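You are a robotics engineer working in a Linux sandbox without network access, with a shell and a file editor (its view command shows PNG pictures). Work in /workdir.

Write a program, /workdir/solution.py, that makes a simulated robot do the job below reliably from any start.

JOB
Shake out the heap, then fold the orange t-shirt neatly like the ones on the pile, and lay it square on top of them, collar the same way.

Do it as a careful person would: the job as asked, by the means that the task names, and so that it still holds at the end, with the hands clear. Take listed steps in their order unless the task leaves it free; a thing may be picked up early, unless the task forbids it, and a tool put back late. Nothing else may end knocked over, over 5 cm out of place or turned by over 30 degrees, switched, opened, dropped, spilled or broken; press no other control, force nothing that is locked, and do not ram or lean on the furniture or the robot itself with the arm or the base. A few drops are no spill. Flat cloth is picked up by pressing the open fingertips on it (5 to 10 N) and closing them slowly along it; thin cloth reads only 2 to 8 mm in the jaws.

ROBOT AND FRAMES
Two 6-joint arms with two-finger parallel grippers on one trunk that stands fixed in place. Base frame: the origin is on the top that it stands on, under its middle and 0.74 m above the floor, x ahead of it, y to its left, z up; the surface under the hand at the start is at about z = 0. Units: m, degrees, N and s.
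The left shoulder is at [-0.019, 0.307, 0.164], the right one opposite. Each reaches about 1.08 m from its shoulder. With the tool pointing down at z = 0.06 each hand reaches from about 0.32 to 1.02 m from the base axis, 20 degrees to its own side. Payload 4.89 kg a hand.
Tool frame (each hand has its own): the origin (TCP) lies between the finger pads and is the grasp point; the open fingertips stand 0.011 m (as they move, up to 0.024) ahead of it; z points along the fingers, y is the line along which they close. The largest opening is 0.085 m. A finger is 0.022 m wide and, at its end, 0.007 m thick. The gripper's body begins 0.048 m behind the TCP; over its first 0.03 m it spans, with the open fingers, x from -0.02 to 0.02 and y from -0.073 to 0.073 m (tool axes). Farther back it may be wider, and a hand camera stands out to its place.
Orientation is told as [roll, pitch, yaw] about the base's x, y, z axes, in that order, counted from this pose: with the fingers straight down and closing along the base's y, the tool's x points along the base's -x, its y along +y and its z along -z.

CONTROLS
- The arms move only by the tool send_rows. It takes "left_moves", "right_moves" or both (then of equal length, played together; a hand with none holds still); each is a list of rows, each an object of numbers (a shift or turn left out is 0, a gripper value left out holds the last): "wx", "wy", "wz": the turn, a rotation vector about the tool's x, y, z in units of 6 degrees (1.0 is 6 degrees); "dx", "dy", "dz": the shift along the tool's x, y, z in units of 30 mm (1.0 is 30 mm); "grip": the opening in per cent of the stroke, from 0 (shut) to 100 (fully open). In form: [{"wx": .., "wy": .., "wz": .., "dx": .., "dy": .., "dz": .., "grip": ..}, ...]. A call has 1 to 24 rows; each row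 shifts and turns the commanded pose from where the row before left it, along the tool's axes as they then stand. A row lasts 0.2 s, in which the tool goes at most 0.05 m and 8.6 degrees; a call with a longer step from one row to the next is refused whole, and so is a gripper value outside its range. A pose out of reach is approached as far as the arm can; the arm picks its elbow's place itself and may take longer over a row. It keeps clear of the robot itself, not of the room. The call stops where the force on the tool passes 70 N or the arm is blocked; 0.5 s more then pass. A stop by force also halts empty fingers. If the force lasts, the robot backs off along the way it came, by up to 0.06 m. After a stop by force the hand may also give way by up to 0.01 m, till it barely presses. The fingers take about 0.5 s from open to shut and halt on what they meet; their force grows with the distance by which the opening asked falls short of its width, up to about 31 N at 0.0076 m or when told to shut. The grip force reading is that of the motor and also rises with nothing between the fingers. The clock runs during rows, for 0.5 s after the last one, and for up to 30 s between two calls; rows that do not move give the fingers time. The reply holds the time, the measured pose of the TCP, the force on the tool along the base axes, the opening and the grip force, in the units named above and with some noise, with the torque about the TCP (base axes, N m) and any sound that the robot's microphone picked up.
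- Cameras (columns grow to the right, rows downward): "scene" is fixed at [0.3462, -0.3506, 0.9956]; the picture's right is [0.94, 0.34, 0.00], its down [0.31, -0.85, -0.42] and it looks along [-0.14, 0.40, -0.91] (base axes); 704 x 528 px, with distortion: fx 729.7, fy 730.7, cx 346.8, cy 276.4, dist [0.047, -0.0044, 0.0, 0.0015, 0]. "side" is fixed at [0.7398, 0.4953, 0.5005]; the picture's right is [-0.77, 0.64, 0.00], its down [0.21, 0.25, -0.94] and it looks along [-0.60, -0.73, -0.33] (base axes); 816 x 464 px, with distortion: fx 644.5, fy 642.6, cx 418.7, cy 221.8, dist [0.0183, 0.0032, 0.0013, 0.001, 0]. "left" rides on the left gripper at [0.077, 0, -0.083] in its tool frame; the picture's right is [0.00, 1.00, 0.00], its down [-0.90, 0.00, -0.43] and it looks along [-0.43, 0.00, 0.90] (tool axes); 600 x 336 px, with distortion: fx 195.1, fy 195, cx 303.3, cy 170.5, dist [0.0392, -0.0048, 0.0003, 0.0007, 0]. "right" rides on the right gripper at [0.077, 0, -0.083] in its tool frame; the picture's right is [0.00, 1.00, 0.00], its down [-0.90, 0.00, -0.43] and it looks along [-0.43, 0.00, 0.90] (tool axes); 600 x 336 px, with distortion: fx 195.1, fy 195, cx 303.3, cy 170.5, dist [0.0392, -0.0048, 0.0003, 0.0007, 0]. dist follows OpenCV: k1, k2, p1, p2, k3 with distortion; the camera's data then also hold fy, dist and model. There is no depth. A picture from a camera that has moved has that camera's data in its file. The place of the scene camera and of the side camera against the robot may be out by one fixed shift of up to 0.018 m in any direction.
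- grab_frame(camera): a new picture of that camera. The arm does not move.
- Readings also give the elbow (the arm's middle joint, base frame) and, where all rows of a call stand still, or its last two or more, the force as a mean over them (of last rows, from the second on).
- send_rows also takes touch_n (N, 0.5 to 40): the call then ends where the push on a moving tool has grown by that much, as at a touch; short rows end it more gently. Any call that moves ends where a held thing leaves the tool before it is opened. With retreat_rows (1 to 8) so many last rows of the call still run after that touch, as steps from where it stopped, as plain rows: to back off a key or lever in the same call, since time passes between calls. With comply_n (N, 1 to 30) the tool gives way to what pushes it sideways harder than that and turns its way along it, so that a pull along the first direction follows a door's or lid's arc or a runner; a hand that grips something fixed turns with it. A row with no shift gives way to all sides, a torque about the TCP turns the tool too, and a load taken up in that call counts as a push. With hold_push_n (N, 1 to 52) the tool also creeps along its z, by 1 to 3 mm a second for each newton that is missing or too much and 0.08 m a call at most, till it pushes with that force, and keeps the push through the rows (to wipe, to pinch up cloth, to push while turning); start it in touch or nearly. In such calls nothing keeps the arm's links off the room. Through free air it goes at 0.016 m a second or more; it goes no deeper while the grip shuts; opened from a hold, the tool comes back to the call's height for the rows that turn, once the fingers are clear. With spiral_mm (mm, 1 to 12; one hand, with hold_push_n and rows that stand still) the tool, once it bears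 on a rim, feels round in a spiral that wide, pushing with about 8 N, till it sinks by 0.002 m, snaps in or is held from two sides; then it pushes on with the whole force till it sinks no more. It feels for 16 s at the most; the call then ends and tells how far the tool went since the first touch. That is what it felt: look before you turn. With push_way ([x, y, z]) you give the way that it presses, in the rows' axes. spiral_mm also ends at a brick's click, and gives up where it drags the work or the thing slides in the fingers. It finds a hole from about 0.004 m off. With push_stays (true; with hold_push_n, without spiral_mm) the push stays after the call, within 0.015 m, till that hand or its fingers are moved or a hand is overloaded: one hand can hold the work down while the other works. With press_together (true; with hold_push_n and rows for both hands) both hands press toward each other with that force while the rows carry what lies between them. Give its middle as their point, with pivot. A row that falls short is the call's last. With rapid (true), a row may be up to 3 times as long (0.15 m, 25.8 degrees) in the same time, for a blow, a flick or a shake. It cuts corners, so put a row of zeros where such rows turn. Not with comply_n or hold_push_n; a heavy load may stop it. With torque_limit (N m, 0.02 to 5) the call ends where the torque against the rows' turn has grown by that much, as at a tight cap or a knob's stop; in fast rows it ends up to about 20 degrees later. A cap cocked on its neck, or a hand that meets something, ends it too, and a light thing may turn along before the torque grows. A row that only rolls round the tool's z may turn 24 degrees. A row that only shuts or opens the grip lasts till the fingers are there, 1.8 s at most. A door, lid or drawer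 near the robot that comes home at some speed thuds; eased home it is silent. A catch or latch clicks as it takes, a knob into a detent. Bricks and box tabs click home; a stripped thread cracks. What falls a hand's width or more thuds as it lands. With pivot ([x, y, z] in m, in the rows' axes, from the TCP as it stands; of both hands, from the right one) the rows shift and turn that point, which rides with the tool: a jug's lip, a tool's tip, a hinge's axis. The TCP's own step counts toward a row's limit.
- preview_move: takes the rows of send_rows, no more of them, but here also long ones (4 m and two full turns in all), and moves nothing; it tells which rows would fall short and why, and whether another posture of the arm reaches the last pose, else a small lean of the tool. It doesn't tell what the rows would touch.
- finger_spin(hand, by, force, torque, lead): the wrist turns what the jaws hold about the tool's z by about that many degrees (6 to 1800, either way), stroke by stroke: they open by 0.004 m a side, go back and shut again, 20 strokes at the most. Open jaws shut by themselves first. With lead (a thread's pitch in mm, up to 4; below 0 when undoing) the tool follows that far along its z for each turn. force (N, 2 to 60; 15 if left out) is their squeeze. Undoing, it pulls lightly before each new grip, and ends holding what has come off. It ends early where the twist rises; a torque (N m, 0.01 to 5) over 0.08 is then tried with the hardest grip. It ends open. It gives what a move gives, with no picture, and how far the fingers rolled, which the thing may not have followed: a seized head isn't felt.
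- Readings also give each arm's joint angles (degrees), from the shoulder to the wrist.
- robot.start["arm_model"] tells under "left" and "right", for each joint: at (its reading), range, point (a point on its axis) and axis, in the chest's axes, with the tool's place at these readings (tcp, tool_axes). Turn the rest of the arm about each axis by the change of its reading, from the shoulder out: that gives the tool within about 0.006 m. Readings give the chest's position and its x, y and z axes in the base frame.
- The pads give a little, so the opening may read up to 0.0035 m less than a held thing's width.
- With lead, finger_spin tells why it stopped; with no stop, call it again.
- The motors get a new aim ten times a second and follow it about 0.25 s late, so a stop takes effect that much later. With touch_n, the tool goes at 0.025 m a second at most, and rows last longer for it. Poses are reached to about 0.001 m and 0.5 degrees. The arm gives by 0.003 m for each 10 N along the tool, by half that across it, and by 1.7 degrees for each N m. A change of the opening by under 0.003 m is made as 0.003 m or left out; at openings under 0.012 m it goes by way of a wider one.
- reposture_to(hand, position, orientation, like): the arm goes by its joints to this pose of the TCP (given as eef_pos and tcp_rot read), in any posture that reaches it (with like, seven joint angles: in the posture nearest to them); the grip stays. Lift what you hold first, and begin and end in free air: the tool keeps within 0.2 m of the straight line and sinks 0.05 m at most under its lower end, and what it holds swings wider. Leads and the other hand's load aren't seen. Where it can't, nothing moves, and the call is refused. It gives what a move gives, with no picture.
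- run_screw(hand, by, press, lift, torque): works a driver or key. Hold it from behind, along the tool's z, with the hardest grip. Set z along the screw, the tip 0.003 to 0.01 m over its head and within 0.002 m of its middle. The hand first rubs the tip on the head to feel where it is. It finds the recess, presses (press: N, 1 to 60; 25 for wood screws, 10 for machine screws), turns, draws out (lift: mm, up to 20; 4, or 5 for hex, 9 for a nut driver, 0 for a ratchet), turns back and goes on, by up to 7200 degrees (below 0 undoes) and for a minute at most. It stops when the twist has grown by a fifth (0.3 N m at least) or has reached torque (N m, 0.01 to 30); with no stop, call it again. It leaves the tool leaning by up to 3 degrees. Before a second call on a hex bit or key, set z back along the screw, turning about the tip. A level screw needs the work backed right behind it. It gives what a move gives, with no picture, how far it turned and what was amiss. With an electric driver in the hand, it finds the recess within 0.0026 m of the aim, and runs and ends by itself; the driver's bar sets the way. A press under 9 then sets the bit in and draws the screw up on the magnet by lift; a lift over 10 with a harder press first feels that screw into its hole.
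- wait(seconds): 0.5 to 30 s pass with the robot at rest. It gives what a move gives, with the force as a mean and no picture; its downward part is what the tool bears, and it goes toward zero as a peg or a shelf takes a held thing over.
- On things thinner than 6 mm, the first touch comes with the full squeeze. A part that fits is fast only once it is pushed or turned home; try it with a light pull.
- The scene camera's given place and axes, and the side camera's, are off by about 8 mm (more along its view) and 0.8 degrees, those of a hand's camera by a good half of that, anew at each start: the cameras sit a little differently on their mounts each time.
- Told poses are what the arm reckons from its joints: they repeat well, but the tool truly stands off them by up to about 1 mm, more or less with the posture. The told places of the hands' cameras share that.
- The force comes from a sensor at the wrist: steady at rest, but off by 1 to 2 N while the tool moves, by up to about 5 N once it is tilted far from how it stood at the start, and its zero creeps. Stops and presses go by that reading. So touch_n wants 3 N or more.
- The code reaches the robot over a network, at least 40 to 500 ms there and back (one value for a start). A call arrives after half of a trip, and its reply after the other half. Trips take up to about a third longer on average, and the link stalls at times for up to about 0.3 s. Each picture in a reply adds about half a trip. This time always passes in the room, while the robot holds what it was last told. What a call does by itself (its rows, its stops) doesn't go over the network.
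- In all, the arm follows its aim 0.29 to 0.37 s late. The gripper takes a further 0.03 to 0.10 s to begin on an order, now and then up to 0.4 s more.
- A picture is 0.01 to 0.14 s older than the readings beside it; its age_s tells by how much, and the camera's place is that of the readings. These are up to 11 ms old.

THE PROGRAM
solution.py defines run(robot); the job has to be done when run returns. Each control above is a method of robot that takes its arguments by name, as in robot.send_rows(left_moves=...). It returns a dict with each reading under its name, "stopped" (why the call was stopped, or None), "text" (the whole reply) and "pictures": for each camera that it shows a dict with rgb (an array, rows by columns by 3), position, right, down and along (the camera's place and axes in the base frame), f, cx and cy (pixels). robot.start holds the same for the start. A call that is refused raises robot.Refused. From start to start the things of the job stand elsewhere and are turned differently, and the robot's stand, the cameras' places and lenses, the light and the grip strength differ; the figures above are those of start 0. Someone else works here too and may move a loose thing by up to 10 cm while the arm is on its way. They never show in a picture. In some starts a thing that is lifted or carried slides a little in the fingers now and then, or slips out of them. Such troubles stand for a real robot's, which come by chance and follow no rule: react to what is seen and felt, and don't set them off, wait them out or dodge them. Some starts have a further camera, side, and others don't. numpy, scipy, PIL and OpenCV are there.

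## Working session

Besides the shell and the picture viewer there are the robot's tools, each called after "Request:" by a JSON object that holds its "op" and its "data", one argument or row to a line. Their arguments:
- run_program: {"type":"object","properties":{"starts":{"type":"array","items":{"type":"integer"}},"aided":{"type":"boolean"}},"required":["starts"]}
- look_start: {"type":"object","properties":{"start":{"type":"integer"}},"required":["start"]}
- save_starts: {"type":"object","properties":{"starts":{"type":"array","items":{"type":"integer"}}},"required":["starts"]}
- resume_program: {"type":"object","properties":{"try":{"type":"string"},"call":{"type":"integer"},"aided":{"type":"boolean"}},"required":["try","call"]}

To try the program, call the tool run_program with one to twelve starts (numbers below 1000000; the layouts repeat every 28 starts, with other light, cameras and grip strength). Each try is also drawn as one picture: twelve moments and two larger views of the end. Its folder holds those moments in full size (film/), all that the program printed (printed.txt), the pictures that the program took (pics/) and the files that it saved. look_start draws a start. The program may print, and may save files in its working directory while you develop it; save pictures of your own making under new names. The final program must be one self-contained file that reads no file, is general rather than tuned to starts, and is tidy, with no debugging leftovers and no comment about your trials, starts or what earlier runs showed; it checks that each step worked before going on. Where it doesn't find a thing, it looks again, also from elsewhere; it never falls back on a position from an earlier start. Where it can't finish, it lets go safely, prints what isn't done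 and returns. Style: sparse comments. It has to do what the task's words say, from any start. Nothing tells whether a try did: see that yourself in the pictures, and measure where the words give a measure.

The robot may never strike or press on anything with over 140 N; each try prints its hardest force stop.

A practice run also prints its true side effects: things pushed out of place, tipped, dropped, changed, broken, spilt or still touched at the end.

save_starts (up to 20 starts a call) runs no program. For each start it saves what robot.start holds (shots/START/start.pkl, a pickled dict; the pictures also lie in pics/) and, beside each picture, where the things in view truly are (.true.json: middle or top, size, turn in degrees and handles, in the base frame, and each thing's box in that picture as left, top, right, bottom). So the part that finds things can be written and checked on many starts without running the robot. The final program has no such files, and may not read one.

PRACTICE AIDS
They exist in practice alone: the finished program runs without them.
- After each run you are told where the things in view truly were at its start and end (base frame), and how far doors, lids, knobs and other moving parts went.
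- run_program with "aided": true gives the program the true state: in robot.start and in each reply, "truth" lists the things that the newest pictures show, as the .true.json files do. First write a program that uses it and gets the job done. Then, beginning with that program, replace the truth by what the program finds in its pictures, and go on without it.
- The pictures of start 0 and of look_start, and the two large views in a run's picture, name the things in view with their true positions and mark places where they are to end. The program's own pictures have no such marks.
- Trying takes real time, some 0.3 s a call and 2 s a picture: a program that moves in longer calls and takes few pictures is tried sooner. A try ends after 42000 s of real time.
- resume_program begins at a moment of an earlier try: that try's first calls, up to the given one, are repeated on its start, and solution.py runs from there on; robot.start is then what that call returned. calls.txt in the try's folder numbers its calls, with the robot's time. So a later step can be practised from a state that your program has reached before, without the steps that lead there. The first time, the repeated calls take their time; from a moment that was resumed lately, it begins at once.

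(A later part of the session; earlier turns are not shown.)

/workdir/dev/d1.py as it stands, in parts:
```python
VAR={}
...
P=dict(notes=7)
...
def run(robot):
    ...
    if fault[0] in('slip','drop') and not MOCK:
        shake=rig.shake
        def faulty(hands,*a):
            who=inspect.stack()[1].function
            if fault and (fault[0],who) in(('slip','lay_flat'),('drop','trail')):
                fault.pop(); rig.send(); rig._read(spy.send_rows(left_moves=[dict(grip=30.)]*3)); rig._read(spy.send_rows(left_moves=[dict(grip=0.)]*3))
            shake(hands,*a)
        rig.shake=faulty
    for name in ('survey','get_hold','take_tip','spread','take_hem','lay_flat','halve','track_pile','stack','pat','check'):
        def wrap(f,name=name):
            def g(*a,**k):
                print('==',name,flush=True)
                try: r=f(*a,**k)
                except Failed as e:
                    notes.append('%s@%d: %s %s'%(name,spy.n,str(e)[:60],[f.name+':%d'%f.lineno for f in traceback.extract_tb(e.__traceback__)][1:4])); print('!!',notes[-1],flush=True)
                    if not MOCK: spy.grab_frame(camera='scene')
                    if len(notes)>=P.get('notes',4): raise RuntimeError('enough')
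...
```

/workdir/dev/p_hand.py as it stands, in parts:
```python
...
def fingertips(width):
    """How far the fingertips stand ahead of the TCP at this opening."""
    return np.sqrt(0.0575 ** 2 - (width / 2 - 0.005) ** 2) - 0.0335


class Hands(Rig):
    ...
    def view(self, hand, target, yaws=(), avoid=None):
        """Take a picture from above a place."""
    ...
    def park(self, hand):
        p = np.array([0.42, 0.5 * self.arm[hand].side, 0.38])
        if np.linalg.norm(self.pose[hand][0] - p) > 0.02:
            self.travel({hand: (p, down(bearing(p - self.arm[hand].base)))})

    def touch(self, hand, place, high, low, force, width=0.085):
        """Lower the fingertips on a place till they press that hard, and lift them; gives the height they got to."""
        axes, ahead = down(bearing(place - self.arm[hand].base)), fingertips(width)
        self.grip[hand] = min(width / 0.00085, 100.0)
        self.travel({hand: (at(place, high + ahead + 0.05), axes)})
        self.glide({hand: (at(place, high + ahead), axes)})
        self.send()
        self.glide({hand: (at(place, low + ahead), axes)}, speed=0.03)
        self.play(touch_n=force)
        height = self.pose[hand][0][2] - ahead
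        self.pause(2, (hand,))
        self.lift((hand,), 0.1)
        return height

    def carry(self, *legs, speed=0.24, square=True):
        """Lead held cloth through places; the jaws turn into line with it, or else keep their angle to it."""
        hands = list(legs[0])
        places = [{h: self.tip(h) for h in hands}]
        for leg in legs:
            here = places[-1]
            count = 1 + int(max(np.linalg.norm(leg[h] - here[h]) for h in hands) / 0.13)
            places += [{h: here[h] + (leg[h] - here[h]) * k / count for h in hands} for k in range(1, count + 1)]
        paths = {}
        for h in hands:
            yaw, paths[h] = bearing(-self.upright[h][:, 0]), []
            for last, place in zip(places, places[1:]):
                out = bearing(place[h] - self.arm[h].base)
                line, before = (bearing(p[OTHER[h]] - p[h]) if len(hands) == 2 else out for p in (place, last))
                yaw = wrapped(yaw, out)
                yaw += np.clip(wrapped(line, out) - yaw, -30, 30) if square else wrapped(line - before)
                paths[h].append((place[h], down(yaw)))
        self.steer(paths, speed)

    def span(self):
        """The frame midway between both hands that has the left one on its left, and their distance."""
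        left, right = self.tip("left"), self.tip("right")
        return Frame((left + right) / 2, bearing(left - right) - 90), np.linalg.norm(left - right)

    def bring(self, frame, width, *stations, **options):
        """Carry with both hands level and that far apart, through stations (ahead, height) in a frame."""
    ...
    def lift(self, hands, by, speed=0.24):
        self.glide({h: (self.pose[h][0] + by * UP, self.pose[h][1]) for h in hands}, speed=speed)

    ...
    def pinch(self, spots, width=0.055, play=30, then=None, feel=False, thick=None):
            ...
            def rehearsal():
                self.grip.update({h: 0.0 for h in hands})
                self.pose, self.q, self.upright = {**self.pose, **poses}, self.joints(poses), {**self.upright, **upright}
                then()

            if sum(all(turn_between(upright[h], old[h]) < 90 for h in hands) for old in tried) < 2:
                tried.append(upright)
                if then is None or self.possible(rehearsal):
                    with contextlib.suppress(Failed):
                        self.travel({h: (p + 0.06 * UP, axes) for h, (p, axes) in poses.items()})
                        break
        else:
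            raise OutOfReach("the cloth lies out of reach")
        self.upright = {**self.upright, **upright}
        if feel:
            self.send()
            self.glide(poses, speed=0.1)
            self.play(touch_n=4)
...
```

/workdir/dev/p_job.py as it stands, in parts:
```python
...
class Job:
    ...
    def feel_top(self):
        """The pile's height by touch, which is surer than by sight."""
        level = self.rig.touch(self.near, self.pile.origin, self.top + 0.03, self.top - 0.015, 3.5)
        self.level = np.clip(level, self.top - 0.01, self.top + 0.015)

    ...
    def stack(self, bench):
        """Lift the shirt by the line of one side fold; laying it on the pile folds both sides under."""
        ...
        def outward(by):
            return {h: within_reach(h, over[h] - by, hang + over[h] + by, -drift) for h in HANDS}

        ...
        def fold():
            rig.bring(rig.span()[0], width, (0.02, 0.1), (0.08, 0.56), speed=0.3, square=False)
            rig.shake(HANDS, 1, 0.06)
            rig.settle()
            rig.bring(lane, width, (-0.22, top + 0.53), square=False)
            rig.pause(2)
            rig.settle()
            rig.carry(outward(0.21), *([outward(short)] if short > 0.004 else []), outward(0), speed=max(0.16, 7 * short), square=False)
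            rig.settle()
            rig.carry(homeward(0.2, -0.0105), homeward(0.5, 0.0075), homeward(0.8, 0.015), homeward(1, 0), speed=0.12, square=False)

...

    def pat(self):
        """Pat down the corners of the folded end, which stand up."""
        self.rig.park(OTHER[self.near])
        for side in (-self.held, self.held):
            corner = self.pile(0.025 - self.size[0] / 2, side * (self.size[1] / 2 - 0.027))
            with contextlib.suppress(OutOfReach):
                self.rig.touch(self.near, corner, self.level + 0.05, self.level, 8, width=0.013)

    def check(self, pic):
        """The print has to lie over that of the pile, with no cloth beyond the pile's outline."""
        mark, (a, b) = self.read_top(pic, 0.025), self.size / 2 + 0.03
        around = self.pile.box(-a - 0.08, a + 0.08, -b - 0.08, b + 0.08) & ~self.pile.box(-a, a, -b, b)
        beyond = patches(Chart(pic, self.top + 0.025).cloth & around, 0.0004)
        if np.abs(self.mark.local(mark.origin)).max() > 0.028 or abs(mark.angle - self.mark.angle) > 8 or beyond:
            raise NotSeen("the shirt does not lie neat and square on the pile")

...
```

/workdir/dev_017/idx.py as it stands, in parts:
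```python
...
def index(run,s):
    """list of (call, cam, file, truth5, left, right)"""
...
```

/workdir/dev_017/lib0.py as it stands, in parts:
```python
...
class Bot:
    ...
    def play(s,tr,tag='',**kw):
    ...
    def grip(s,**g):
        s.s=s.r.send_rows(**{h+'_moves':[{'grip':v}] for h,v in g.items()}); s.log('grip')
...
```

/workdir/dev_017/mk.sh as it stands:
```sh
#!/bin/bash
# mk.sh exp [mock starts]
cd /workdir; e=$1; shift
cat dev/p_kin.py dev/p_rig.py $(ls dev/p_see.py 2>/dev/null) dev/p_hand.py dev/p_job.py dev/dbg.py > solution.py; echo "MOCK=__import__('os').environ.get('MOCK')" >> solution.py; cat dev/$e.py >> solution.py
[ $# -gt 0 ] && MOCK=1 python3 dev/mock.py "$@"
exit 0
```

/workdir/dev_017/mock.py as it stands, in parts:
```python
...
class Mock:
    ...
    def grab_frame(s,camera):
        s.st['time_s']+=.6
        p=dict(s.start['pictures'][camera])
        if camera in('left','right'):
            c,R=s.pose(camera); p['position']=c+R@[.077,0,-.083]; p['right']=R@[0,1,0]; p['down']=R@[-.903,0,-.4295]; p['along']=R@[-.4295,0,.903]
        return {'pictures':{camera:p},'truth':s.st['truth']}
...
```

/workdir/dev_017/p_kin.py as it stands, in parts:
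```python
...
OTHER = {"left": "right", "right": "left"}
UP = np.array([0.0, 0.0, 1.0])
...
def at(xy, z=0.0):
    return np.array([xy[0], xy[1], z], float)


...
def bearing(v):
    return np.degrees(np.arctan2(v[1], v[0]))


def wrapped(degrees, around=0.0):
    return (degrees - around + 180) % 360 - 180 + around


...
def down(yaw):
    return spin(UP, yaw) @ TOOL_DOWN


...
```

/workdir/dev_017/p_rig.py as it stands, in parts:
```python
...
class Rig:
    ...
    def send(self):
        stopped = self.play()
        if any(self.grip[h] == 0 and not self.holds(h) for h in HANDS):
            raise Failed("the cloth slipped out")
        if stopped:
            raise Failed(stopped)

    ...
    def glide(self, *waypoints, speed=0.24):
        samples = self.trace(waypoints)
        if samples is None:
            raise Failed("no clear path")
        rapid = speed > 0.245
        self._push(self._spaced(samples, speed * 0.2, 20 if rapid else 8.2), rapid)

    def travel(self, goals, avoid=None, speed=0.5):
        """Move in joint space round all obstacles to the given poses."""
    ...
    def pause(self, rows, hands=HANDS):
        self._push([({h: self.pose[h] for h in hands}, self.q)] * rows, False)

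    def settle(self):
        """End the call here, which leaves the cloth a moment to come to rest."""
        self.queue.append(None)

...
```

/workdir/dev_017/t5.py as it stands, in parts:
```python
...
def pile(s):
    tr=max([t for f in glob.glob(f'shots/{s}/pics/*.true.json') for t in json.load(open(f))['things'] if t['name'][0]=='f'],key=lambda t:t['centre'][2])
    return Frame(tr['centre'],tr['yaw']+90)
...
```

View /workdir/v/a.jpg

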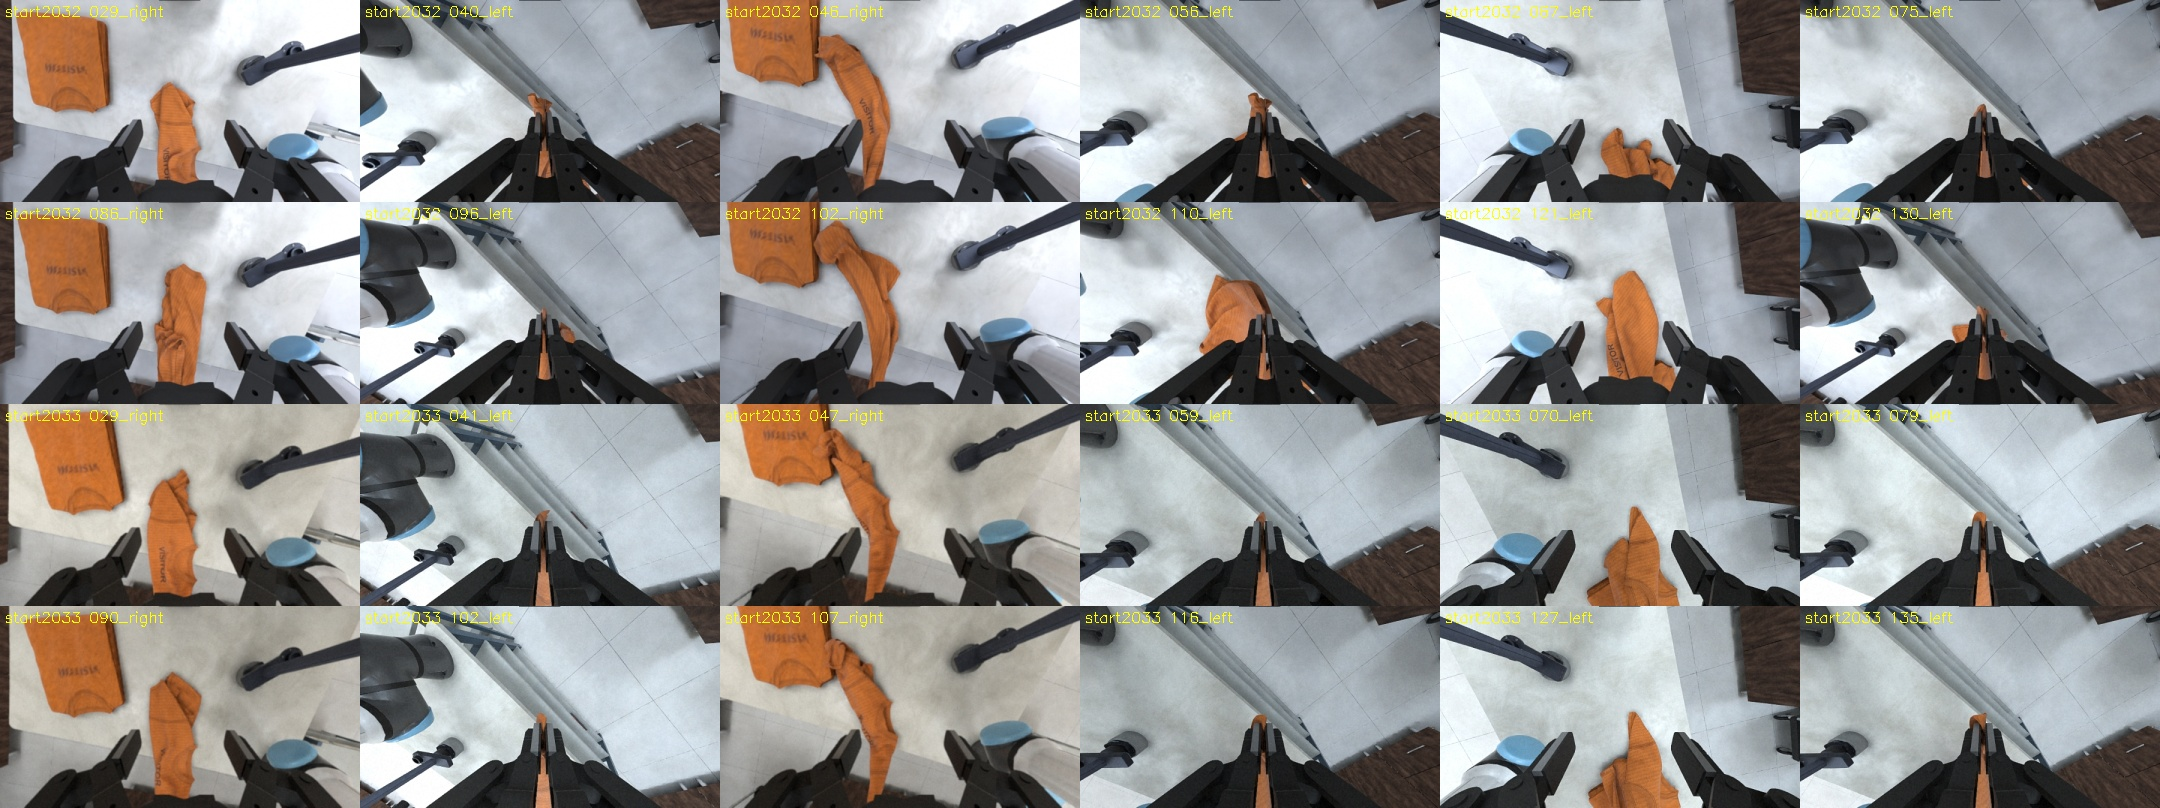

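```bash
cd /workdir && python3 - <<'EOF'
p='dev/p_hand.py'
s=open(p).read()
old=s[s.index("    def touch(self"):s.index("    def carry(self")]
new='''    def hover(self, hand, place, yaw, width):
        """Bring the fingertips down to a place; gives the pose that puts them on any other."""
        def pose(spot):
            return {hand: (spot + fingertips(width) * UP, down(yaw))}

        self.grip[hand] = min(width / 0.00085, 100.0)
        self.travel(pose(place + 0.05 * UP))
        self.glide(pose(place))
        self.send()
        return pose

    def touch(self, hand, place, high, low):
        """The height at which the fingertips meet something."""
        pose = self.hover(hand, at(place, high), bearing(place - self.arm[hand].base), 0.085)
        self.glide(pose(at(place, low)), speed=0.03)
        self.play(touch_n=3.5)
        height = self.pose[hand][0][2] - fingertips(0.085)
        self.pause(2, (hand,))
        self.lift((hand,), 0.1)
        return height

    def dab(self, hand, places):
        """Dab the open fingertips on a row of places, one finger to each side of it."""
        line, out, rise = bearing(places[-1] - places[0]), bearing(places[0] - self.arm[hand].base), 0.045 * UP
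        pose = self.hover(hand, places[0] + rise, out + wrapped(2 * (line - out)) / 2, 0.045)
        for place in places:
            self.glide(pose(place + rise))
            self.glide(pose(place), speed=0.12)
            self.pause(1, (hand,))
            self.glide(pose(place + rise))
        self.lift((hand,), 0.05)

'''
s=s.replace(old,new)
open(p,'w').write(s)
p='dev/p_job.py'
s=open(p).read()
s=s.replace("self.top + 0.03, self.top - 0.015, 3.5)","self.top + 0.03, self.top - 0.015)")
old=s[s.index("    def pat(self)"):s.index("    def check(self")]
new='''    def pat(self):
        """Pat down both side folds, working towards the folded end, whose corners stand up."""
        self.rig.park(OTHER[self.near])
        along = np.array([0.27, 0.21, 0.16, 0.12, 0.09, 0.065, 0.04, 0.015]) - self.size[0] / 2
        for side in (-self.held, self.held):
            with contextlib.suppress(OutOfReach):
                self.rig.dab(self.near, self.pile(along, side * (self.size[1] / 2 - 0.045), self.level + 0.015))

'''
s=s.replace(old,new)
s=s.replace('''            rig.pause(2)
            rig.settle()
            rig.carry(outward(0.21), *([outward(short)] if short > 0.004 else []), outward(0), speed=max(0.16, 7 * short), square=False)
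            rig.settle()
''','''            rig.pause(7)
            rig.settle()
            rig.carry(outward(0.21), *([outward(short)] if short > 0.004 else []), outward(0), speed=max(0.16, 7 * short), square=False)
            rig.pause(0 if short > 0.004 else 4)
            rig.settle()
''')
open(p,'w').write(s)
EOF
grep -n "class Failed" -B1 -A22 dev/p_kin.py; sed -n 1,20p dev/p_kin.py
```

```text
20-
21:class Failed(Exception):
22-    """A step did not work out; `sleeve` tells with which hand, and on which side, to take the shirt up again."""
23-
24-    def __init__(self, why, sleeve=None):
25-        super().__init__(why)
26-        self.sleeve = sleeve
27-
28-
29-class NotSeen(Failed):
30-    """A picture does not show what it should."""
31-
32-
33-class Missed(Failed):
34-    """A pinch came up empty."""
35-
36-
37-class OutOfReach(Failed):
38-    """The cloth does not lie where a hand can take it."""
39-
40-
41-def unit(v):
42-    v = np.asarray(v, float)
43-    return v / max(np.linalg.norm(v), 1e-9)
"""Shake out a t-shirt, fold it, and lay it on a pile of folded ones.

The shirt is passed from corner to corner till it hangs by its sleeves, then taken by its hem and laid print up.
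Lifted by a line across it, it folds in half; lifted by a line along it and laid on the pile, both sides fold under.
"""

import contextlib
import itertools

import numpy as np
import cv2
from scipy import ndimage, optimize, stats
from scipy.spatial.transform import Rotation

HANDS = ("left", "right")
OTHER = {"left": "right", "right": "left"}
UP = np.array([0.0, 0.0, 1.0])
TOOL_DOWN = np.diag([-1.0, 1.0, -1.0])
```

```bash
cd /workdir && python3 - <<'EOF'
p='dev/p_job.py'
s=open(p).read()
s=s.replace("rig.pause(0 if short > 0.004 else 4)","rig.pause(4)")
s=s.replace('''            with contextlib.suppress(OutOfReach):
                self.rig.dab(''','''            with contextlib.suppress(Failed):
                self.rig.dab(''')
open(p,'w').write(s)
p='dev/p_hand.py'
s=open(p).read()
s=s.replace('''        self.lift((hand,), 0.05)

''','''        self.lift((hand,), 0.05)
        self.send()

''')
open(p,'w').write(s)
p='dev/d1.py'
s=open(p).read()
s=s.replace("#VAR\n","#VAR\nVAR={L:dict(whip=1+k%2,stroke=k//2%2) for k,L in enumerate([24,25,26,27,0,1,2,3,5,6,4,7])}\n")
s=s.replace("    for name in ('survey','get_hold'","""    shake0,release0,pat0=rig.shake,rig.release,job.pat
    def shake(hands,*a):
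        if inspect.stack()[1].function!='lay_flat' or not P.get('whip'): return shake0(hands,*a)
        if P['whip']==1: shake0(hands,2,-.12)
        else: shake0(hands)
        for by in (.13,-.13)*3:
            rig.glide({h:(rig.pose[h][0]+by*job.table.ahead,rig.pose[h][1]) for h in hands},speed=.72); rig.pause(1,hands)
        rig.pause(6)
    def release(hands,width=.05,rise=.1,stroke=None):
        if inspect.stack()[1].function=='stack' and not P.get('stroke',1): stroke=None
        release0(hands,width,rise,stroke)
    def report(tag):
        t=spy.tr; c=np.array(t['corners']); tp=[x for x in spy.start['truth'] if x['name'][0]=='f']; print(tag,t['top_z'],t['corners']); notes.append('%s %.3f'%(tag,t['top_z']))
    def pat():
        rig.park(OTHER[job.near]); rig.view(job.near,job.pile.origin)
        if not MOCK: report('PRE')
        pat0()
        if not MOCK: spy.grab_frame(camera='scene'); report('POST')
    rig.shake,rig.release,job.pat=shake,release,pat
    for name in ('survey','get_hold'""")
open(p,'w').write(s)
EOF
dev/mk.sh d1; MOCK=1 python3 dev/mock.py 4 | sed -n '/== stack/,$p' | cut -c1-140; (FAULT=quiet MOCK=2 timeout 500 python3 dev/mock.py $(seq 0 13) > /tmp/mock1.txt 2>&1 & FAULT=quiet MOCK=2 timeout 500 python3 dev/mock.py $(seq 14 27) > /tmp/mock2.txt 2>&1; wait); cat /tmp/mock1.txt /tmp/mock2.txt | cut -c1-200 | tr '\n' ';'
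```

```text
0 t=374 lay_flat@44: no clear path ['lay_flat:1183', 'shake:1486', 'shake:809']; lay_flat@63: no clear path ['lay_flat:1183', 'shake:1486', 'shake:809']; lay_flat@82: no clear path ['lay_flat:1183', ';1 t=304 lay_flat@44: no clear path ['lay_flat:1183', 'shake:1489', 'glide:344']; lay_flat@63: no clear path ['lay_flat:1183', 'shake:1489', 'glide:344']; ok;2 t=376 lay_flat@44: no clear path ['lay_flat:1183', 'shake:1486', 'shake:809']; lay_flat@63: no clear path ['lay_flat:1183', 'shake:1486', 'shake:809']; lay_flat@82: no clear path ['lay_flat:1183', ';3 t=375 lay_flat@44: no clear path ['lay_flat:1183', 'shake:1489', 'glide:344']; lay_flat@63: no clear path ['lay_flat:1183', 'shake:1489', 'glide:344']; lay_flat@82: no clear path ['lay_flat:1183', ';4 t=374 lay_flat@44: no clear path ['lay_flat:1183', 'shake:1486', 'shake:809']; lay_flat@63: no clear path ['lay_flat:1183', 'shake:1486', 'shake:809']; lay_flat@82: no clear path ['lay_flat:1183', ';5 t=374 lay_flat@44: no clear path ['lay_flat:1183', 'shake:1486', 'shake:809']; lay_flat@63: no clear path ['lay_flat:1183', 'shake:1486', 'shake:809']; lay_flat@82: no clear path ['lay_flat:1183', ';6 t=374 lay_flat@44: no clear path ['lay_flat:1183', 'shake:1489', 'glide:344']; lay_flat@63: no clear path ['lay_flat:1183', 'shake:1489', 'glide:344']; lay_flat@82: no clear path ['lay_flat:1183', ';7 t=305 lay_flat@44: no clear path ['lay_flat:1183', 'shake:1489', 'glide:344']; lay_flat@63: no clear path ['lay_flat:1183', 'shake:1489', 'glide:344']; ok;8 t=303 lay_flat@44: no clear path ['lay_flat:1183', 'shake:1489', 'glide:344']; lay_flat@63: no clear path ['lay_flat:1183', 'shake:1489', 'glide:344']; ok;9 t=305 lay_flat@44: no clear path ['lay_flat:1183', 'shake:1489', 'glide:344']; lay_flat@63: no clear path ['lay_flat:1183',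 'shake:1489', 'glide:344']; ok;10 t=376 lay_flat@44: no clear path ['lay_flat:1183', 'shake:1489', 'glide:344']; lay_flat@63: no clear path ['lay_flat:1183', 'shake:1489', 'glide:344']; lay_flat@82: no clear path ['lay_flat:1183', ;11 t=304 lay_flat@44: no clear path ['lay_flat:1183', 'shake:1489', 'glide:344']; lay_flat@63: no clear path ['lay_flat:1183', 'shake:1489', 'glide:344']; ok;12 t=374 lay_flat@44: no clear path ['lay_flat:1183', 'shake:1489', 'glide:344']; lay_flat@63: no clear path ['lay_flat:1183', 'shake:1489', 'glide:344']; lay_flat@82: no clear path ['lay_flat:1183', ;13 t=374 lay_flat@44: no clear path ['lay_flat:1183', 'shake:1489', 'glide:344']; lay_flat@63: no clear path ['lay_flat:1183', 'shake:1489', 'glide:344']; lay_flat@82: no clear path ['lay_flat:1183', ;14 t=205 ok;15 t=206 ok;16 t=206 ok;17 t=205 ok;18 t=206 ok;19 t=205 ok;20 t=205 ok;21 t=205 ok;22 t=206 ok;23 t=205 ok;24 t=374 lay_flat@44: no clear path ['lay_flat:1183', 'shake:1486', 'shake:809']; lay_flat@63: no clear path ['lay_flat:1183', 'shake:1486', 'shake:809']; lay_flat@82: no clear path ['lay_flat:1183', ;25 t=210 ok;26 t=376 lay_flat@44: no clear path ['lay_flat:1183', 'shake:1486', 'shake:809']; lay_flat@63: no clear path ['lay_flat:1183', 'shake:1486', 'shake:809']; lay_flat@82: no clear path ['lay_flat:1183', ;27 t=304 lay_flat@44: no clear path ['lay_flat:1183', 'shake:1489', 'glide:344']; lay_flat@63: no clear path ['lay_flat:1183', 'shake:1489', 'glide:344']; ok;
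```

```bash
cd /workdir && python3 - <<'EOF'
p='dev/d1.py'
s=open(p).read()
s=s.replace("whip=1+k%2","whip=k%2")
old=s[s.index("        if P['whip']==1"):s.index("        rig.pause(6)")]
new='''        shake0(hands); f,w=rig.span(); A=dict(rig.pose); rig.bring(f,w,(.13,.72),speed=.72); B=dict(rig.pose); rig.pause(1)
        for pose in (A,B,A,B,A):
            rig.glide(pose,speed=.72); rig.pause(1)
'''
s=s.replace(old,new)
open(p,'w').write(s)
EOF
dev/mk.sh d1; MOCK=1 python3 dev/mock.py 7 | sed -n '/== lay_flat/,/== halve/p;/== pat/,$p' | cut -c1-140; (FAULT=quiet MOCK=2 timeout 500 python3 dev/mock.py $(seq 0 7) > /tmp/mock1.txt 2>&1 & FAULT=quiet MOCK=3 timeout 500 python3 dev/mock.py 24 25 26 27 1 3 6 7 > /tmp/mock2.txt 2>&1; wait); cat /tmp/mock1.txt /tmp/mock2.txt | cut -c1-100 | tr '\n' ';'
```

```text
== lay_flat
!! lay_flat@44: no clear path ['lay_flat:1183', 'shake:1488', 'glide:344']
Starting over: no clear path
 45 wait0 secon t=95.7 r=3  |l 0.306 0.206 0.024 F0.0,0.0,0.0 o6.0 |r 0.283 -0.210 0.024 F0.0,0.0,0.0 o6.0 open [0.12]
== get_hold
 46 send3 t=97.2 r=3  |l 0.306 0.206 0.024 F0.0,0.0,0.0 o6.0 |r 0.283 -0.210 0.024 F0.0,0.0,0.0 o60.0 open [0.12]
== take_tip
 47 send17 rapid t=101.5 r=3  |l 0.296 0.025 0.684 F0.0,0.0,0.0 o6.0 |r 0.420 -0.500 0.380 F0.0,0.0,0.0 o60.0 open [0.12]
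 48 send18 rapid t=106.0 r=3  |l 0.159 -0.217 0.790 F0.0,0.0,0.0 o6.0 |r 0.420 -0.500 0.380 F0.0,0.0,0.0 o60.0 open [0.12]
 49 send12 t=109.3 r=3  |l 0.396 0.097 0.431 F0.0,0.0,0.0 o6.0 |r 0.420 -0.500 0.380 F0.0,0.0,0.0 o60.0 open [0.12]
 50 send13 rapid t=112.8 r=3  |l 0.579 0.355 0.265 F0.0,0.0,0.0 o6.0 |r 0.281 -0.058 0.400 F0.0,0.0,0.0 o85.0 open [0.12]
 51 grab_frame right
      T [[0.28, -0.051, 0.004], [0.225, -0.144, 0.002], [0.188, 0.022, 0.012], [0.311, -0.116, 0.001]] [0.12, -0.178, 0.005] open 0.12 top 0
 52 send7 rapid t=115.7 r=3  |l 0.579 0.355 0.265 F0.0,0.0,0.0 o6.0 |r 0.237 -0.129 0.026 F0.0,0.0,0.0 o45.0 open [0.12]
 53 send7 hold_ t=118.0 r=3  |l 0.579 0.355 0.265 F0.0,0.0,0.0 o6.0 |r 0.237 -0.129 0.026 F0.0,0.0,0.0 o6.0 open [0.12]
== spread
 54 send14 rapid t=121.7 r=3  |l 0.361 0.364 0.620 F0.0,0.0,0.0 o6.0 |r 0.361 -0.406 0.620 F0.0,0.0,0.0 o6.0 open [0.12]
 55 send24 rapid t=127.4 r=3  |l 0.535 0.363 0.325 F0.0,0.0,0.0 o6.0 |r 0.535 -0.406 0.325 F0.0,0.0,0.0 o6.0 open [0.12]
 56 grab_frame left
      T [[0.28, -0.051, 0.004], [0.225, -0.144, 0.002], [0.188, 0.022, 0.012], [0.311, -0.116, 0.001]] [0.12, -0.178, 0.005] open 0.12 top 0
 57 grab_frame right
      T [[0.28, -0.051, 0.004], [0.225, -0.144, 0.002], [0.188, 0.022, 0.012], [0.311, -0.116, 0.001]] [0.12, -0.178, 0.005] open 0.12 top 0
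 58 send9 t=131.3 r=3  |l 0.454 0.106 0.100 F0.0,0.0,0.0 o6.0 |r 0.455 -0.149 0.100 F0.0,0.0,0.0 o6.0 open [0.12]
 59 send3 t=132.8 r=3  |l 0.454 0.106 0.100 F0.0,0.0,0.0 o60.0 |r 0.455 -0.149 0.100 F0.0,0.0,0.0 o60.0 open [0.12]
== take_hem
 60 send13 rapid t=136.3 r=4  |l 0.283 -0.069 0.400 F0.0,0.0,0.0 o85.0 |r 0.420 -0.500 0.380 F0.0,0.0,0.0 o60.0 open [0.12]
 61 grab_frame left
      T [[0.28, -0.051, 0.004], [0.225, -0.144, 0.002], [0.188, 0.022, 0.012], [0.311, -0.116, 0.001]] [0.12, -0.178, 0.005] open 0.12 top 0
 62 send7 rapid t=139.2 r=4  |l 0.306 0.206 0.024 F0.0,0.0,0.0 o55.0 |r 0.283 -0.210 0.024 F0.0,0.0,0.0 o55.0 open [0.12]
 63 send7 hold_ t=141.5 r=4  |l 0.306 0.206 0.024 F0.0,0.0,0.0 o6.0 |r 0.283 -0.210 0.024 F0.0,0.0,0.0 o6.0 open [0.12]
== lay_flat
!! lay_flat@63: no clear path ['lay_flat:1183', 'shake:1488', 'glide:344']
Starting over: no clear path
 64 wait0 secon t=142.4 r=4  |l 0.306 0.206 0.024 F0.0,0.0,0.0 o6.0 |r 0.283 -0.210 0.024 F0.0,0.0,0.0 o6.0 open [0.12]
== get_hold
 65 send3 t=143.9 r=4  |l 0.306 0.206 0.024 F0.0,0.0,0.0 o6.0 |r 0.283 -0.210 0.024 F0.0,0.0,0.0 o60.0 open [0.12]
== take_tip
 66 send17 rapid t=148.2 r=4  |l 0.296 0.025 0.684 F0.0,0.0,0.0 o6.0 |r 0.420 -0.500 0.380 F0.0,0.0,0.0 o60.0 open [0.12]
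 67 send18 rapid t=152.7 r=4  |l 0.159 -0.217 0.790 F0.0,0.0,0.0 o6.0 |r 0.420 -0.500 0.380 F0.0,0.0,0.0 o60.0 open [0.12]
 68 send12 t=156.0 r=4  |l 0.396 0.097 0.431 F0.0,0.0,0.0 o6.0 |r 0.420 -0.500 0.380 F0.0,0.0,0.0 o60.0 open [0.12]
 69 send13 rapid t=159.5 r=4  |l 0.579 0.355 0.265 F0.0,0.0,0.0 o6.0 |r 0.281 -0.058 0.400 F0.0,0.0,0.0 o85.0 open [0.12]
 70 grab_frame right
      T [[0.28, -0.051, 0.004], [0.225, -0.144, 0.002], [0.188, 0.022, 0.012], [0.311, -0.116, 0.001]] [0.12, -0.178, 0.005] open 0.12 top 0
 71 send7 rapid t=162.4 r=4  |l 0.579 0.355 0.265 F0.0,0.0,0.0 o6.0 |r 0.237 -0.129 0.026 F0.0,0.0,0.0 o45.0 open [0.12]
 72 send7 hold_ t=164.7 r=4  |l 0.579 0.355 0.265 F0.0,0.0,0.0 o6.0 |r 0.237 -0.129 0.026 F0.0,0.0,0.0 o6.0 open [0.12]
== spread
 73 send13 rapid t=168.2 r=5  |l 0.357 0.310 0.620 F0.0,0.0,0.0 o6.0 |r 0.361 -0.351 0.620 F0.0,0.0,0.0 o6.0 open [0.12]
 74 send24 rapid t=173.9 r=5  |l 0.531 0.309 0.325 F0.0,0.0,0.0 o6.0 |r 0.535 -0.351 0.325 F0.0,0.0,0.0 o6.0 open [0.12]
 75 grab_frame left
      T [[0.28, -0.051, 0.004], [0.225, -0.144, 0.002], [0.188, 0.022, 0.012], [0.311, -0.116, 0.001]] [0.12, -0.178, 0.005] open 0.12 top 0
 76 grab_frame right
      T [[0.28, -0.051, 0.004], [0.225, -0.144, 0.002], [0.188, 0.022, 0.012], [0.311, -0.116, 0.001]] [0.12, -0.178, 0.005] open 0.12 top 0
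 77 send8 t=177.6 r=5  |l 0.451 0.109 0.100 F0.0,0.0,0.0 o6.0 |r 0.455 -0.149 0.100 F0.0,0.0,0.0 o6.0 open [0.12]
 78 send3 t=179.1 r=5  |l 0.451 0.109 0.100 F0.0,0.0,0.0 o60.0 |r 0.455 -0.149 0.100 F0.0,0.0,0.0 o60.0 open [0.12]
== take_hem
 79 send13 rapid t=182.6 r=5  |l 0.283 -0.069 0.400 F0.0,0.0,0.0 o85.0 |r 0.420 -0.500 0.380 F0.0,0.0,0.0 o60.0 open [0.12]
 80 grab_frame left
      T [[0.28, -0.051, 0.004], [0.225, -0.144, 0.002], [0.188, 0.022, 0.012], [0.311, -0.116, 0.001]] [0.12, -0.178, 0.005] open 0.12 top 0
 81 send7 rapid t=185.5 r=5  |l 0.306 0.206 0.024 F0.0,0.0,0.0 o55.0 |r 0.283 -0.210 0.024 F0.0,0.0,0.0 o55.0 open [0.12]
 82 send7 hold_ t=187.8 r=5  |l 0.306 0.206 0.024 F0.0,0.0,0.0 o6.0 |r 0.283 -0.210 0.024 F0.0,0.0,0.0 o6.0 open [0.12]
== lay_flat
!! lay_flat@82: no clear path ['lay_flat:1183', 'shake:1488', 'glide:344']
Starting over: no clear path
 83 wait0 secon t=188.7 r=5  |l 0.306 0.206 0.024 F0.0,0.0,0.0 o6.0 |r 0.283 -0.210 0.024 F0.0,0.0,0.0 o6.0 open [0.12]
== get_hold
 84 send3 t=190.2 r=5  |l 0.306 0.206 0.024 F0.0,0.0,0.0 o6.0 |r 0.283 -0.210 0.024 F0.0,0.0,0.0 o60.0 open [0.12]
== take_tip
 85 send17 rapid t=194.5 r=6  |l 0.296 0.025 0.684 F0.0,0.0,0.0 o6.0 |r 0.420 -0.500 0.380 F0.0,0.0,0.0 o60.0 open [0.12]
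 86 send18 rapid t=199.0 r=6  |l 0.159 -0.217 0.790 F0.0,0.0,0.0 o6.0 |r 0.420 -0.500 0.380 F0.0,0.0,0.0 o60.0 open [0.12]
 87 send12 t=202.3 r=6  |l 0.396 0.097 0.431 F0.0,0.0,0.0 o6.0 |r 0.420 -0.500 0.380 F0.0,0.0,0.0 o60.0 open [0.12]
 88 send13 rapid t=205.8 r=6  |l 0.579 0.355 0.265 F0.0,0.0,0.0 o6.0 |r 0.281 -0.058 0.400 F0.0,0.0,0.0 o85.0 open [0.12]
 89 grab_frame right
      T [[0.28, -0.051, 0.004], [0.225, -0.144, 0.002], [0.188, 0.022, 0.012], [0.311, -0.116, 0.001]] [0.12, -0.178, 0.005] open 0.12 top 0
 90 send7 rapid t=208.7 r=6  |l 0.579 0.355 0.265 F0.0,0.0,0.0 o6.0 |r 0.237 -0.129 0.026 F0.0,0.0,0.0 o45.0 open [0.12]
 91 send7 hold_ t=211.0 r=6  |l 0.579 0.355 0.265 F0.0,0.0,0.0 o6.0 |r 0.237 -0.129 0.026 F0.0,0.0,0.0 o6.0 open [0.12]
== spread
 92 send14 rapid t=214.7 r=6  |l 0.361 0.364 0.620 F0.0,0.0,0.0 o6.0 |r 0.361 -0.406 0.620 F0.0,0.0,0.0 o6.0 open [0.12]
 93 send24 rapid t=220.4 r=6  |l 0.535 0.363 0.325 F0.0,0.0,0.0 o6.0 |r 0.535 -0.406 0.325 F0.0,0.0,0.0 o6.0 open [0.12]
 94 grab_frame left
      T [[0.28, -0.051, 0.004], [0.225, -0.144, 0.002], [0.188, 0.022, 0.012], [0.311, -0.116, 0.001]] [0.12, -0.178, 0.005] open 0.12 top 0
 95 grab_frame right
      T [[0.28, -0.051, 0.004], [0.225, -0.144, 0.002], [0.188, 0.022, 0.012], [0.311, -0.116, 0.001]] [0.12, -0.178, 0.005] open 0.12 top 0
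 96 send9 t=224.3 r=6  |l 0.454 0.106 0.100 F0.0,0.0,0.0 o6.0 |r 0.455 -0.149 0.100 F0.0,0.0,0.0 o6.0 open [0.12]
 97 send3 t=225.8 r=6  |l 0.454 0.106 0.100 F0.0,0.0,0.0 o60.0 |r 0.455 -0.149 0.100 F0.0,0.0,0.0 o60.0 open [0.12]
== take_hem
 98 send13 rapid t=229.3 r=6  |l 0.283 -0.069 0.400 F0.0,0.0,0.0 o85.0 |r 0.420 -0.500 0.380 F0.0,0.0,0.0 o60.0 open [0.12]
 99 grab_frame left
      T [[0.28, -0.051, 0.004], [0.225, -0.144, 0.002], [0.188, 0.022, 0.012], [0.311, -0.116, 0.001]] [0.12, -0.178, 0.005] open 0.12 top 0
100 send7 rapid t=232.2 r=6  |l 0.306 0.206 0.024 F0.0,0.0,0.0 o55.0 |r 0.283 -0.210 0.024 F0.0,0.0,0.0 o55.0 open [0.12]
101 send7 hold_ t=234.5 r=6  |l 0.306 0.206 0.024 F0.0,0.0,0.0 o6.0 |r 0.283 -0.210 0.024 F0.0,0.0,0.0 o6.0 open [0.12]
== lay_flat
!! lay_flat@101: no clear path ['lay_flat:1183', 'shake:1488', 'glide:344']
Starting over: no clear path
102 wait0 secon t=235.4 r=7  |l 0.306 0.206 0.024 F0.0,0.0,0.0 o6.0 |r 0.283 -0.210 0.024 F0.0,0.0,0.0 o6.0 open [0.12]
== get_hold
103 send3 t=236.9 r=7  |l 0.306 0.206 0.024 F0.0,0.0,0.0 o6.0 |r 0.283 -0.210 0.024 F0.0,0.0,0.0 o60.0 open [0.12]
== take_tip
104 send17 rapid t=241.2 r=7  |l 0.296 0.025 0.684 F0.0,0.0,0.0 o6.0 |r 0.420 -0.500 0.380 F0.0,0.0,0.0 o60.0 open [0.12]
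105 send18 rapid t=245.7 r=7  |l 0.159 -0.217 0.790 F0.0,0.0,0.0 o6.0 |r 0.420 -0.500 0.380 F0.0,0.0,0.0 o60.0 open [0.12]
106 send12 t=249.0 r=7  |l 0.396 0.097 0.431 F0.0,0.0,0.0 o6.0 |r 0.420 -0.500 0.380 F0.0,0.0,0.0 o60.0 open [0.12]
107 send13 rapid t=252.5 r=7  |l 0.579 0.355 0.265 F0.0,0.0,0.0 o6.0 |r 0.281 -0.058 0.400 F0.0,0.0,0.0 o85.0 open [0.12]
108 grab_frame right
      T [[0.28, -0.051, 0.004], [0.225, -0.144, 0.002], [0.188, 0.022, 0.012], [0.311, -0.116, 0.001]] [0.12, -0.178, 0.005] open 0.12 top 0
109 send7 rapid t=255.4 r=7  |l 0.579 0.355 0.265 F0.0,0.0,0.0 o6.0 |r 0.237 -0.129 0.026 F0.0,0.0,0.0 o45.0 open [0.12]
110 send7 hold_ t=257.7 r=7  |l 0.579 0.355 0.265 F0.0,0.0,0.0 o6.0 |r 0.237 -0.129 0.026 F0.0,0.0,0.0 o6.0 open [0.12]
== spread
111 send13 rapid t=261.2 r=7  |l 0.357 0.310 0.620 F0.0,0.0,0.0 o6.0 |r 0.361 -0.351 0.620 F0.0,0.0,0.0 o6.0 open [0.12]
112 send24 rapid t=266.9 r=7  |l 0.531 0.309 0.325 F0.0,0.0,0.0 o6.0 |r 0.535 -0.351 0.325 F0.0,0.0,0.0 o6.0 open [0.12]
113 grab_frame left
      T [[0.28, -0.051, 0.004], [0.225, -0.144, 0.002], [0.188, 0.022, 0.012], [0.311, -0.116, 0.001]] [0.12, -0.178, 0.005] open 0.12 top 0
114 grab_frame right
      T [[0.28, -0.051, 0.004], [0.225, -0.144, 0.002], [0.188, 0.022, 0.012], [0.311, -0.116, 0.001]] [0.12, -0.178, 0.005] open 0.12 top 0
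115 send8 t=270.6 r=8  |l 0.451 0.109 0.100 F0.0,0.0,0.0 o6.0 |r 0.455 -0.149 0.100 F0.0,0.0,0.0 o6.0 open [0.12]
116 send3 t=272.1 r=8  |l 0.451 0.109 0.100 F0.0,0.0,0.0 o60.0 |r 0.455 -0.149 0.100 F0.0,0.0,0.0 o60.0 open [0.12]
== take_hem
117 send13 rapid t=275.6 r=8  |l 0.283 -0.069 0.400 F0.0,0.0,0.0 o85.0 |r 0.420 -0.500 0.380 F0.0,0.0,0.0 o60.0 open [0.12]
118 grab_frame left
      T [[0.28, -0.051, 0.004], [0.225, -0.144, 0.002], [0.188, 0.022, 0.012], [0.311, -0.116, 0.001]] [0.12, -0.178, 0.005] open 0.12 top 0
119 send7 rapid t=278.5 r=8  |l 0.306 0.206 0.024 F0.0,0.0,0.0 o55.0 |r 0.283 -0.210 0.024 F0.0,0.0,0.0 o55.0 open [0.12]
120 send7 hold_ t=280.8 r=8  |l 0.306 0.206 0.024 F0.0,0.0,0.0 o6.0 |r 0.283 -0.210 0.024 F0.0,0.0,0.0 o6.0 open [0.12]
== lay_flat
!! lay_flat@120: no clear path ['lay_flat:1183', 'shake:1488', 'glide:344']
Starting over: no clear path
121 wait0 secon t=281.7 r=8  |l 0.306 0.206 0.024 F0.0,0.0,0.0 o6.0 |r 0.283 -0.210 0.024 F0.0,0.0,0.0 o6.0 open [0.12]
== get_hold
122 send3 t=283.2 r=8  |l 0.306 0.206 0.024 F0.0,0.0,0.0 o6.0 |r 0.283 -0.210 0.024 F0.0,0.0,0.0 o60.0 open [0.12]
== take_tip
123 send17 rapid t=287.5 r=8  |l 0.296 0.025 0.684 F0.0,0.0,0.0 o6.0 |r 0.420 -0.500 0.380 F0.0,0.0,0.0 o60.0 open [0.12]
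124 send18 rapid t=292.0 r=8  |l 0.159 -0.217 0.790 F0.0,0.0,0.0 o6.0 |r 0.420 -0.500 0.380 F0.0,0.0,0.0 o60.0 open [0.12]
125 send12 t=295.3 r=8  |l 0.396 0.097 0.431 F0.0,0.0,0.0 o6.0 |r 0.420 -0.500 0.380 F0.0,0.0,0.0 o60.0 open [0.12]
126 send13 rapid t=298.8 r=8  |l 0.579 0.355 0.265 F0.0,0.0,0.0 o6.0 |r 0.281 -0.058 0.400 F0.0,0.0,0.0 o85.0 open [0.12]
127 grab_frame right
      T [[0.28, -0.051, 0.004], [0.225, -0.144, 0.002], [0.188, 0.022, 0.012], [0.311, -0.116, 0.001]] [0.12, -0.178, 0.005] open 0.12 top 0
128 send7 rapid t=301.7 r=8  |l 0.579 0.355 0.265 F0.0,0.0,0.0 o6.0 |r 0.237 -0.129 0.026 F0.0,0.0,0.0 o45.0 open [0.12]
129 send7 hold_ t=304.0 r=8  |l 0.579 0.355 0.265 F0.0,0.0,0.0 o6.0 |r 0.237 -0.129 0.026 F0.0,0.0,0.0 o6.0 open [0.12]
== spread
130 send14 rapid t=307.7 r=9  |l 0.361 0.364 0.620 F0.0,0.0,0.0 o6.0 |r 0.361 -0.406 0.620 F0.0,0.0,0.0 o6.0 open [0.12]
131 send24 rapid t=313.4 r=9  |l 0.535 0.363 0.325 F0.0,0.0,0.0 o6.0 |r 0.535 -0.406 0.325 F0.0,0.0,0.0 o6.0 open [0.12]
132 grab_frame left
      T [[0.28, -0.051, 0.004], [0.225, -0.144, 0.002], [0.188, 0.022, 0.012], [0.311, -0.116, 0.001]] [0.12, -0.178, 0.005] open 0.12 top 0
133 grab_frame right
      T [[0.28, -0.051, 0.004], [0.225, -0.144, 0.002], [0.188, 0.022, 0.012], [0.311, -0.116, 0.001]] [0.12, -0.178, 0.005] open 0.12 top 0
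134 send9 t=317.3 r=9  |l 0.454 0.106 0.100 F0.0,0.0,0.0 o6.0 |r 0.455 -0.149 0.100 F0.0,0.0,0.0 o6.0 open [0.12]
135 send3 t=318.8 r=9  |l 0.454 0.106 0.100 F0.0,0.0,0.0 o60.0 |r 0.455 -0.149 0.100 F0.0,0.0,0.0 o60.0 open [0.12]
== take_hem
136 send13 rapid t=322.3 r=9  |l 0.283 -0.069 0.400 F0.0,0.0,0.0 o85.0 |r 0.420 -0.500 0.380 F0.0,0.0,0.0 o60.0 open [0.12]
137 grab_frame left
      T [[0.28, -0.051, 0.004], [0.225, -0.144, 0.002], [0.188, 0.022, 0.012], [0.311, -0.116, 0.001]] [0.12, -0.178, 0.005] open 0.12 top 0
138 send7 rapid t=325.2 r=9  |l 0.306 0.206 0.024 F0.0,0.0,0.0 o55.0 |r 0.283 -0.210 0.024 F0.0,0.0,0.0 o55.0 open [0.12]
139 send7 hold_ t=327.5 r=9  |l 0.306 0.206 0.024 F0.0,0.0,0.0 o6.0 |r 0.283 -0.210 0.024 F0.0,0.0,0.0 o6.0 open [0.12]
== lay_flat
!! lay_flat@139: no clear path ['lay_flat:1183', 'shake:1488', 'glide:344']
Starting over: no clear path
140 wait0 secon t=328.4 r=9  |l 0.306 0.206 0.024 F0.0,0.0,0.0 o6.0 |r 0.283 -0.210 0.024 F0.0,0.0,0.0 o6.0 open [0.12]
== get_hold
141 send3 t=329.9 r=9  |l 0.306 0.206 0.024 F0.0,0.0,0.0 o6.0 |r 0.283 -0.210 0.024 F0.0,0.0,0.0 o60.0 open [0.12]
== take_tip
142 send17 rapid t=334.2 r=10  |l 0.296 0.025 0.684 F0.0,0.0,0.0 o6.0 |r 0.420 -0.500 0.380 F0.0,0.0,0.0 o60.0 open [0.12]
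143 send18 rapid t=338.7 r=10  |l 0.159 -0.217 0.790 F0.0,0.0,0.0 o6.0 |r 0.420 -0.500 0.380 F0.0,0.0,0.0 o60.0 open [0.12]
144 send12 t=342.0 r=10  |l 0.396 0.097 0.431 F0.0,0.0,0.0 o6.0 |r 0.420 -0.500 0.380 F0.0,0.0,0.0 o60.0 open [0.12]
145 send13 rapid t=345.5 r=10  |l 0.579 0.355 0.265 F0.0,0.0,0.0 o6.0 |r 0.281 -0.058 0.400 F0.0,0.0,0.0 o85.0 open [0.12]
146 grab_frame right
      T [[0.28, -0.051, 0.004], [0.225, -0.144, 0.002], [0.188, 0.022, 0.012], [0.311, -0.116, 0.001]] [0.12, -0.178, 0.005] open 0.12 top 0
147 send7 rapid t=348.4 r=10  |l 0.579 0.355 0.265 F0.0,0.0,0.0 o6.0 |r 0.237 -0.129 0.026 F0.0,0.0,0.0 o45.0 open [0.12]
148 send7 hold_ t=350.7 r=10  |l 0.579 0.355 0.265 F0.0,0.0,0.0 o6.0 |r 0.237 -0.129 0.026 F0.0,0.0,0.0 o6.0 open [0.12]
== spread
149 send13 rapid t=354.2 r=10  |l 0.357 0.310 0.620 F0.0,0.0,0.0 o6.0 |r 0.361 -0.351 0.620 F0.0,0.0,0.0 o6.0 open [0.12]
150 send24 rapid t=359.9 r=10  |l 0.531 0.309 0.325 F0.0,0.0,0.0 o6.0 |r 0.535 -0.351 0.325 F0.0,0.0,0.0 o6.0 open [0.12]
151 grab_frame left
      T [[0.28, -0.051, 0.004], [0.225, -0.144, 0.002], [0.188, 0.022, 0.012], [0.311, -0.116, 0.001]] [0.12, -0.178, 0.005] open 0.12 top 0
152 grab_frame right
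      T [[0.28, -0.051, 0.004], [0.225, -0.144, 0.002], [0.188, 0.022, 0.012], [0.311, -0.116, 0.001]] [0.12, -0.178, 0.005] open 0.12 top 0
153 send8 t=363.6 r=10  |l 0.451 0.109 0.100 F0.0,0.0,0.0 o6.0 |r 0.455 -0.149 0.100 F0.0,0.0,0.0 o6.0 open [0.12]
154 send3 t=365.1 r=10  |l 0.451 0.109 0.100 F0.0,0.0,0.0 o60.0 |r 0.455 -0.149 0.100 F0.0,0.0,0.0 o60.0 open [0.12]
== take_hem
155 send13 rapid t=368.6 r=11  |l 0.283 -0.069 0.400 F0.0,0.0,0.0 o85.0 |r 0.420 -0.500 0.380 F0.0,0.0,0.0 o60.0 open [0.12]
156 grab_frame left
      T [[0.28, -0.051, 0.004], [0.225, -0.144, 0.002], [0.188, 0.022, 0.012], [0.311, -0.116, 0.001]] [0.12, -0.178, 0.005] open 0.12 top 0
157 send7 rapid t=371.5 r=11  |l 0.306 0.206 0.024 F0.0,0.0,0.0 o55.0 |r 0.283 -0.210 0.024 F0.0,0.0,0.0 o55.0 open [0.12]
158 send7 hold_ t=373.8 r=11  |l 0.306 0.206 0.024 F0.0,0.0,0.0 o6.0 |r 0.283 -0.210 0.024 F0.0,0.0,0.0 o6.0 open [0.12]
== lay_flat
!! lay_flat@158: no clear path ['lay_flat:1183', 'shake:1488', 'glide:344']
Traceback (most recent call last):
  File "solution.py", line 1505, in g
    try: r=f(*a,**k)
           ~^^^^^^^^
  File "solution.py", line 1183, in lay_flat
    rig.shake(HANDS)
    ~~~~~~~~~^^^^^^^
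  File "solution.py", line 1488, in shake
    rig.glide(pose,speed=.72); rig.pause(1)
    ~~~~~~~~~^^^^^^^^^^^^^^^^
  File "solution.py", line 344, in glide
    raise Failed("no clear path")
Failed: no clear path

During handling of the above exception, another exception occurred:

Traceback (most recent call last):
  File "solution.py", line 1518, in run
    job.run(); notes.append('ok')
    ~~~~~~~^^
  File "solution.py", line 1356, in run
    return self.attempt(sleeve)
           ~~~~~~~~~~~~^^^^^^^^
  File "solution.py", line 1324, in attempt
    lane, bench = self.lay_flat(), self.bench()
                  ~~~~~~~~~~~~~^^
  File "solution.py", line 1509, in g
    if len(notes)>=P.get('notes',4): raise RuntimeError('enough')
                                     ^^^^^^^^^^^^^^^^^^^^^^^^^^^^
RuntimeError: enough
7 t=374 lay_flat@44: no clear path ['lay_flat:1183', 'shake:1488', 'glide:344']; lay_flat@63: no clear path ['lay_flat:1183', 'shake:1488', 
0 t=205 ok;1 t=256 lay_flat@44: no clear path ['lay_flat:1183', 'shake:1488', 'glide:344']; ok;2 t=206 ok;3 t=211 ok;4 t=201 ok;5 t=205 ok;6 t=210 ok;7 t=257 lay_flat@44: no clear path ['lay_flat:1183', 'shake:1488', 'glide:344']; ok;24 t=205 ok;25 t=210 ok;26 t=206 ok;27 t=209 ok;1 t=209 ok;3 t=211 ok;6 t=210 ok;7 t=210 ok;
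```

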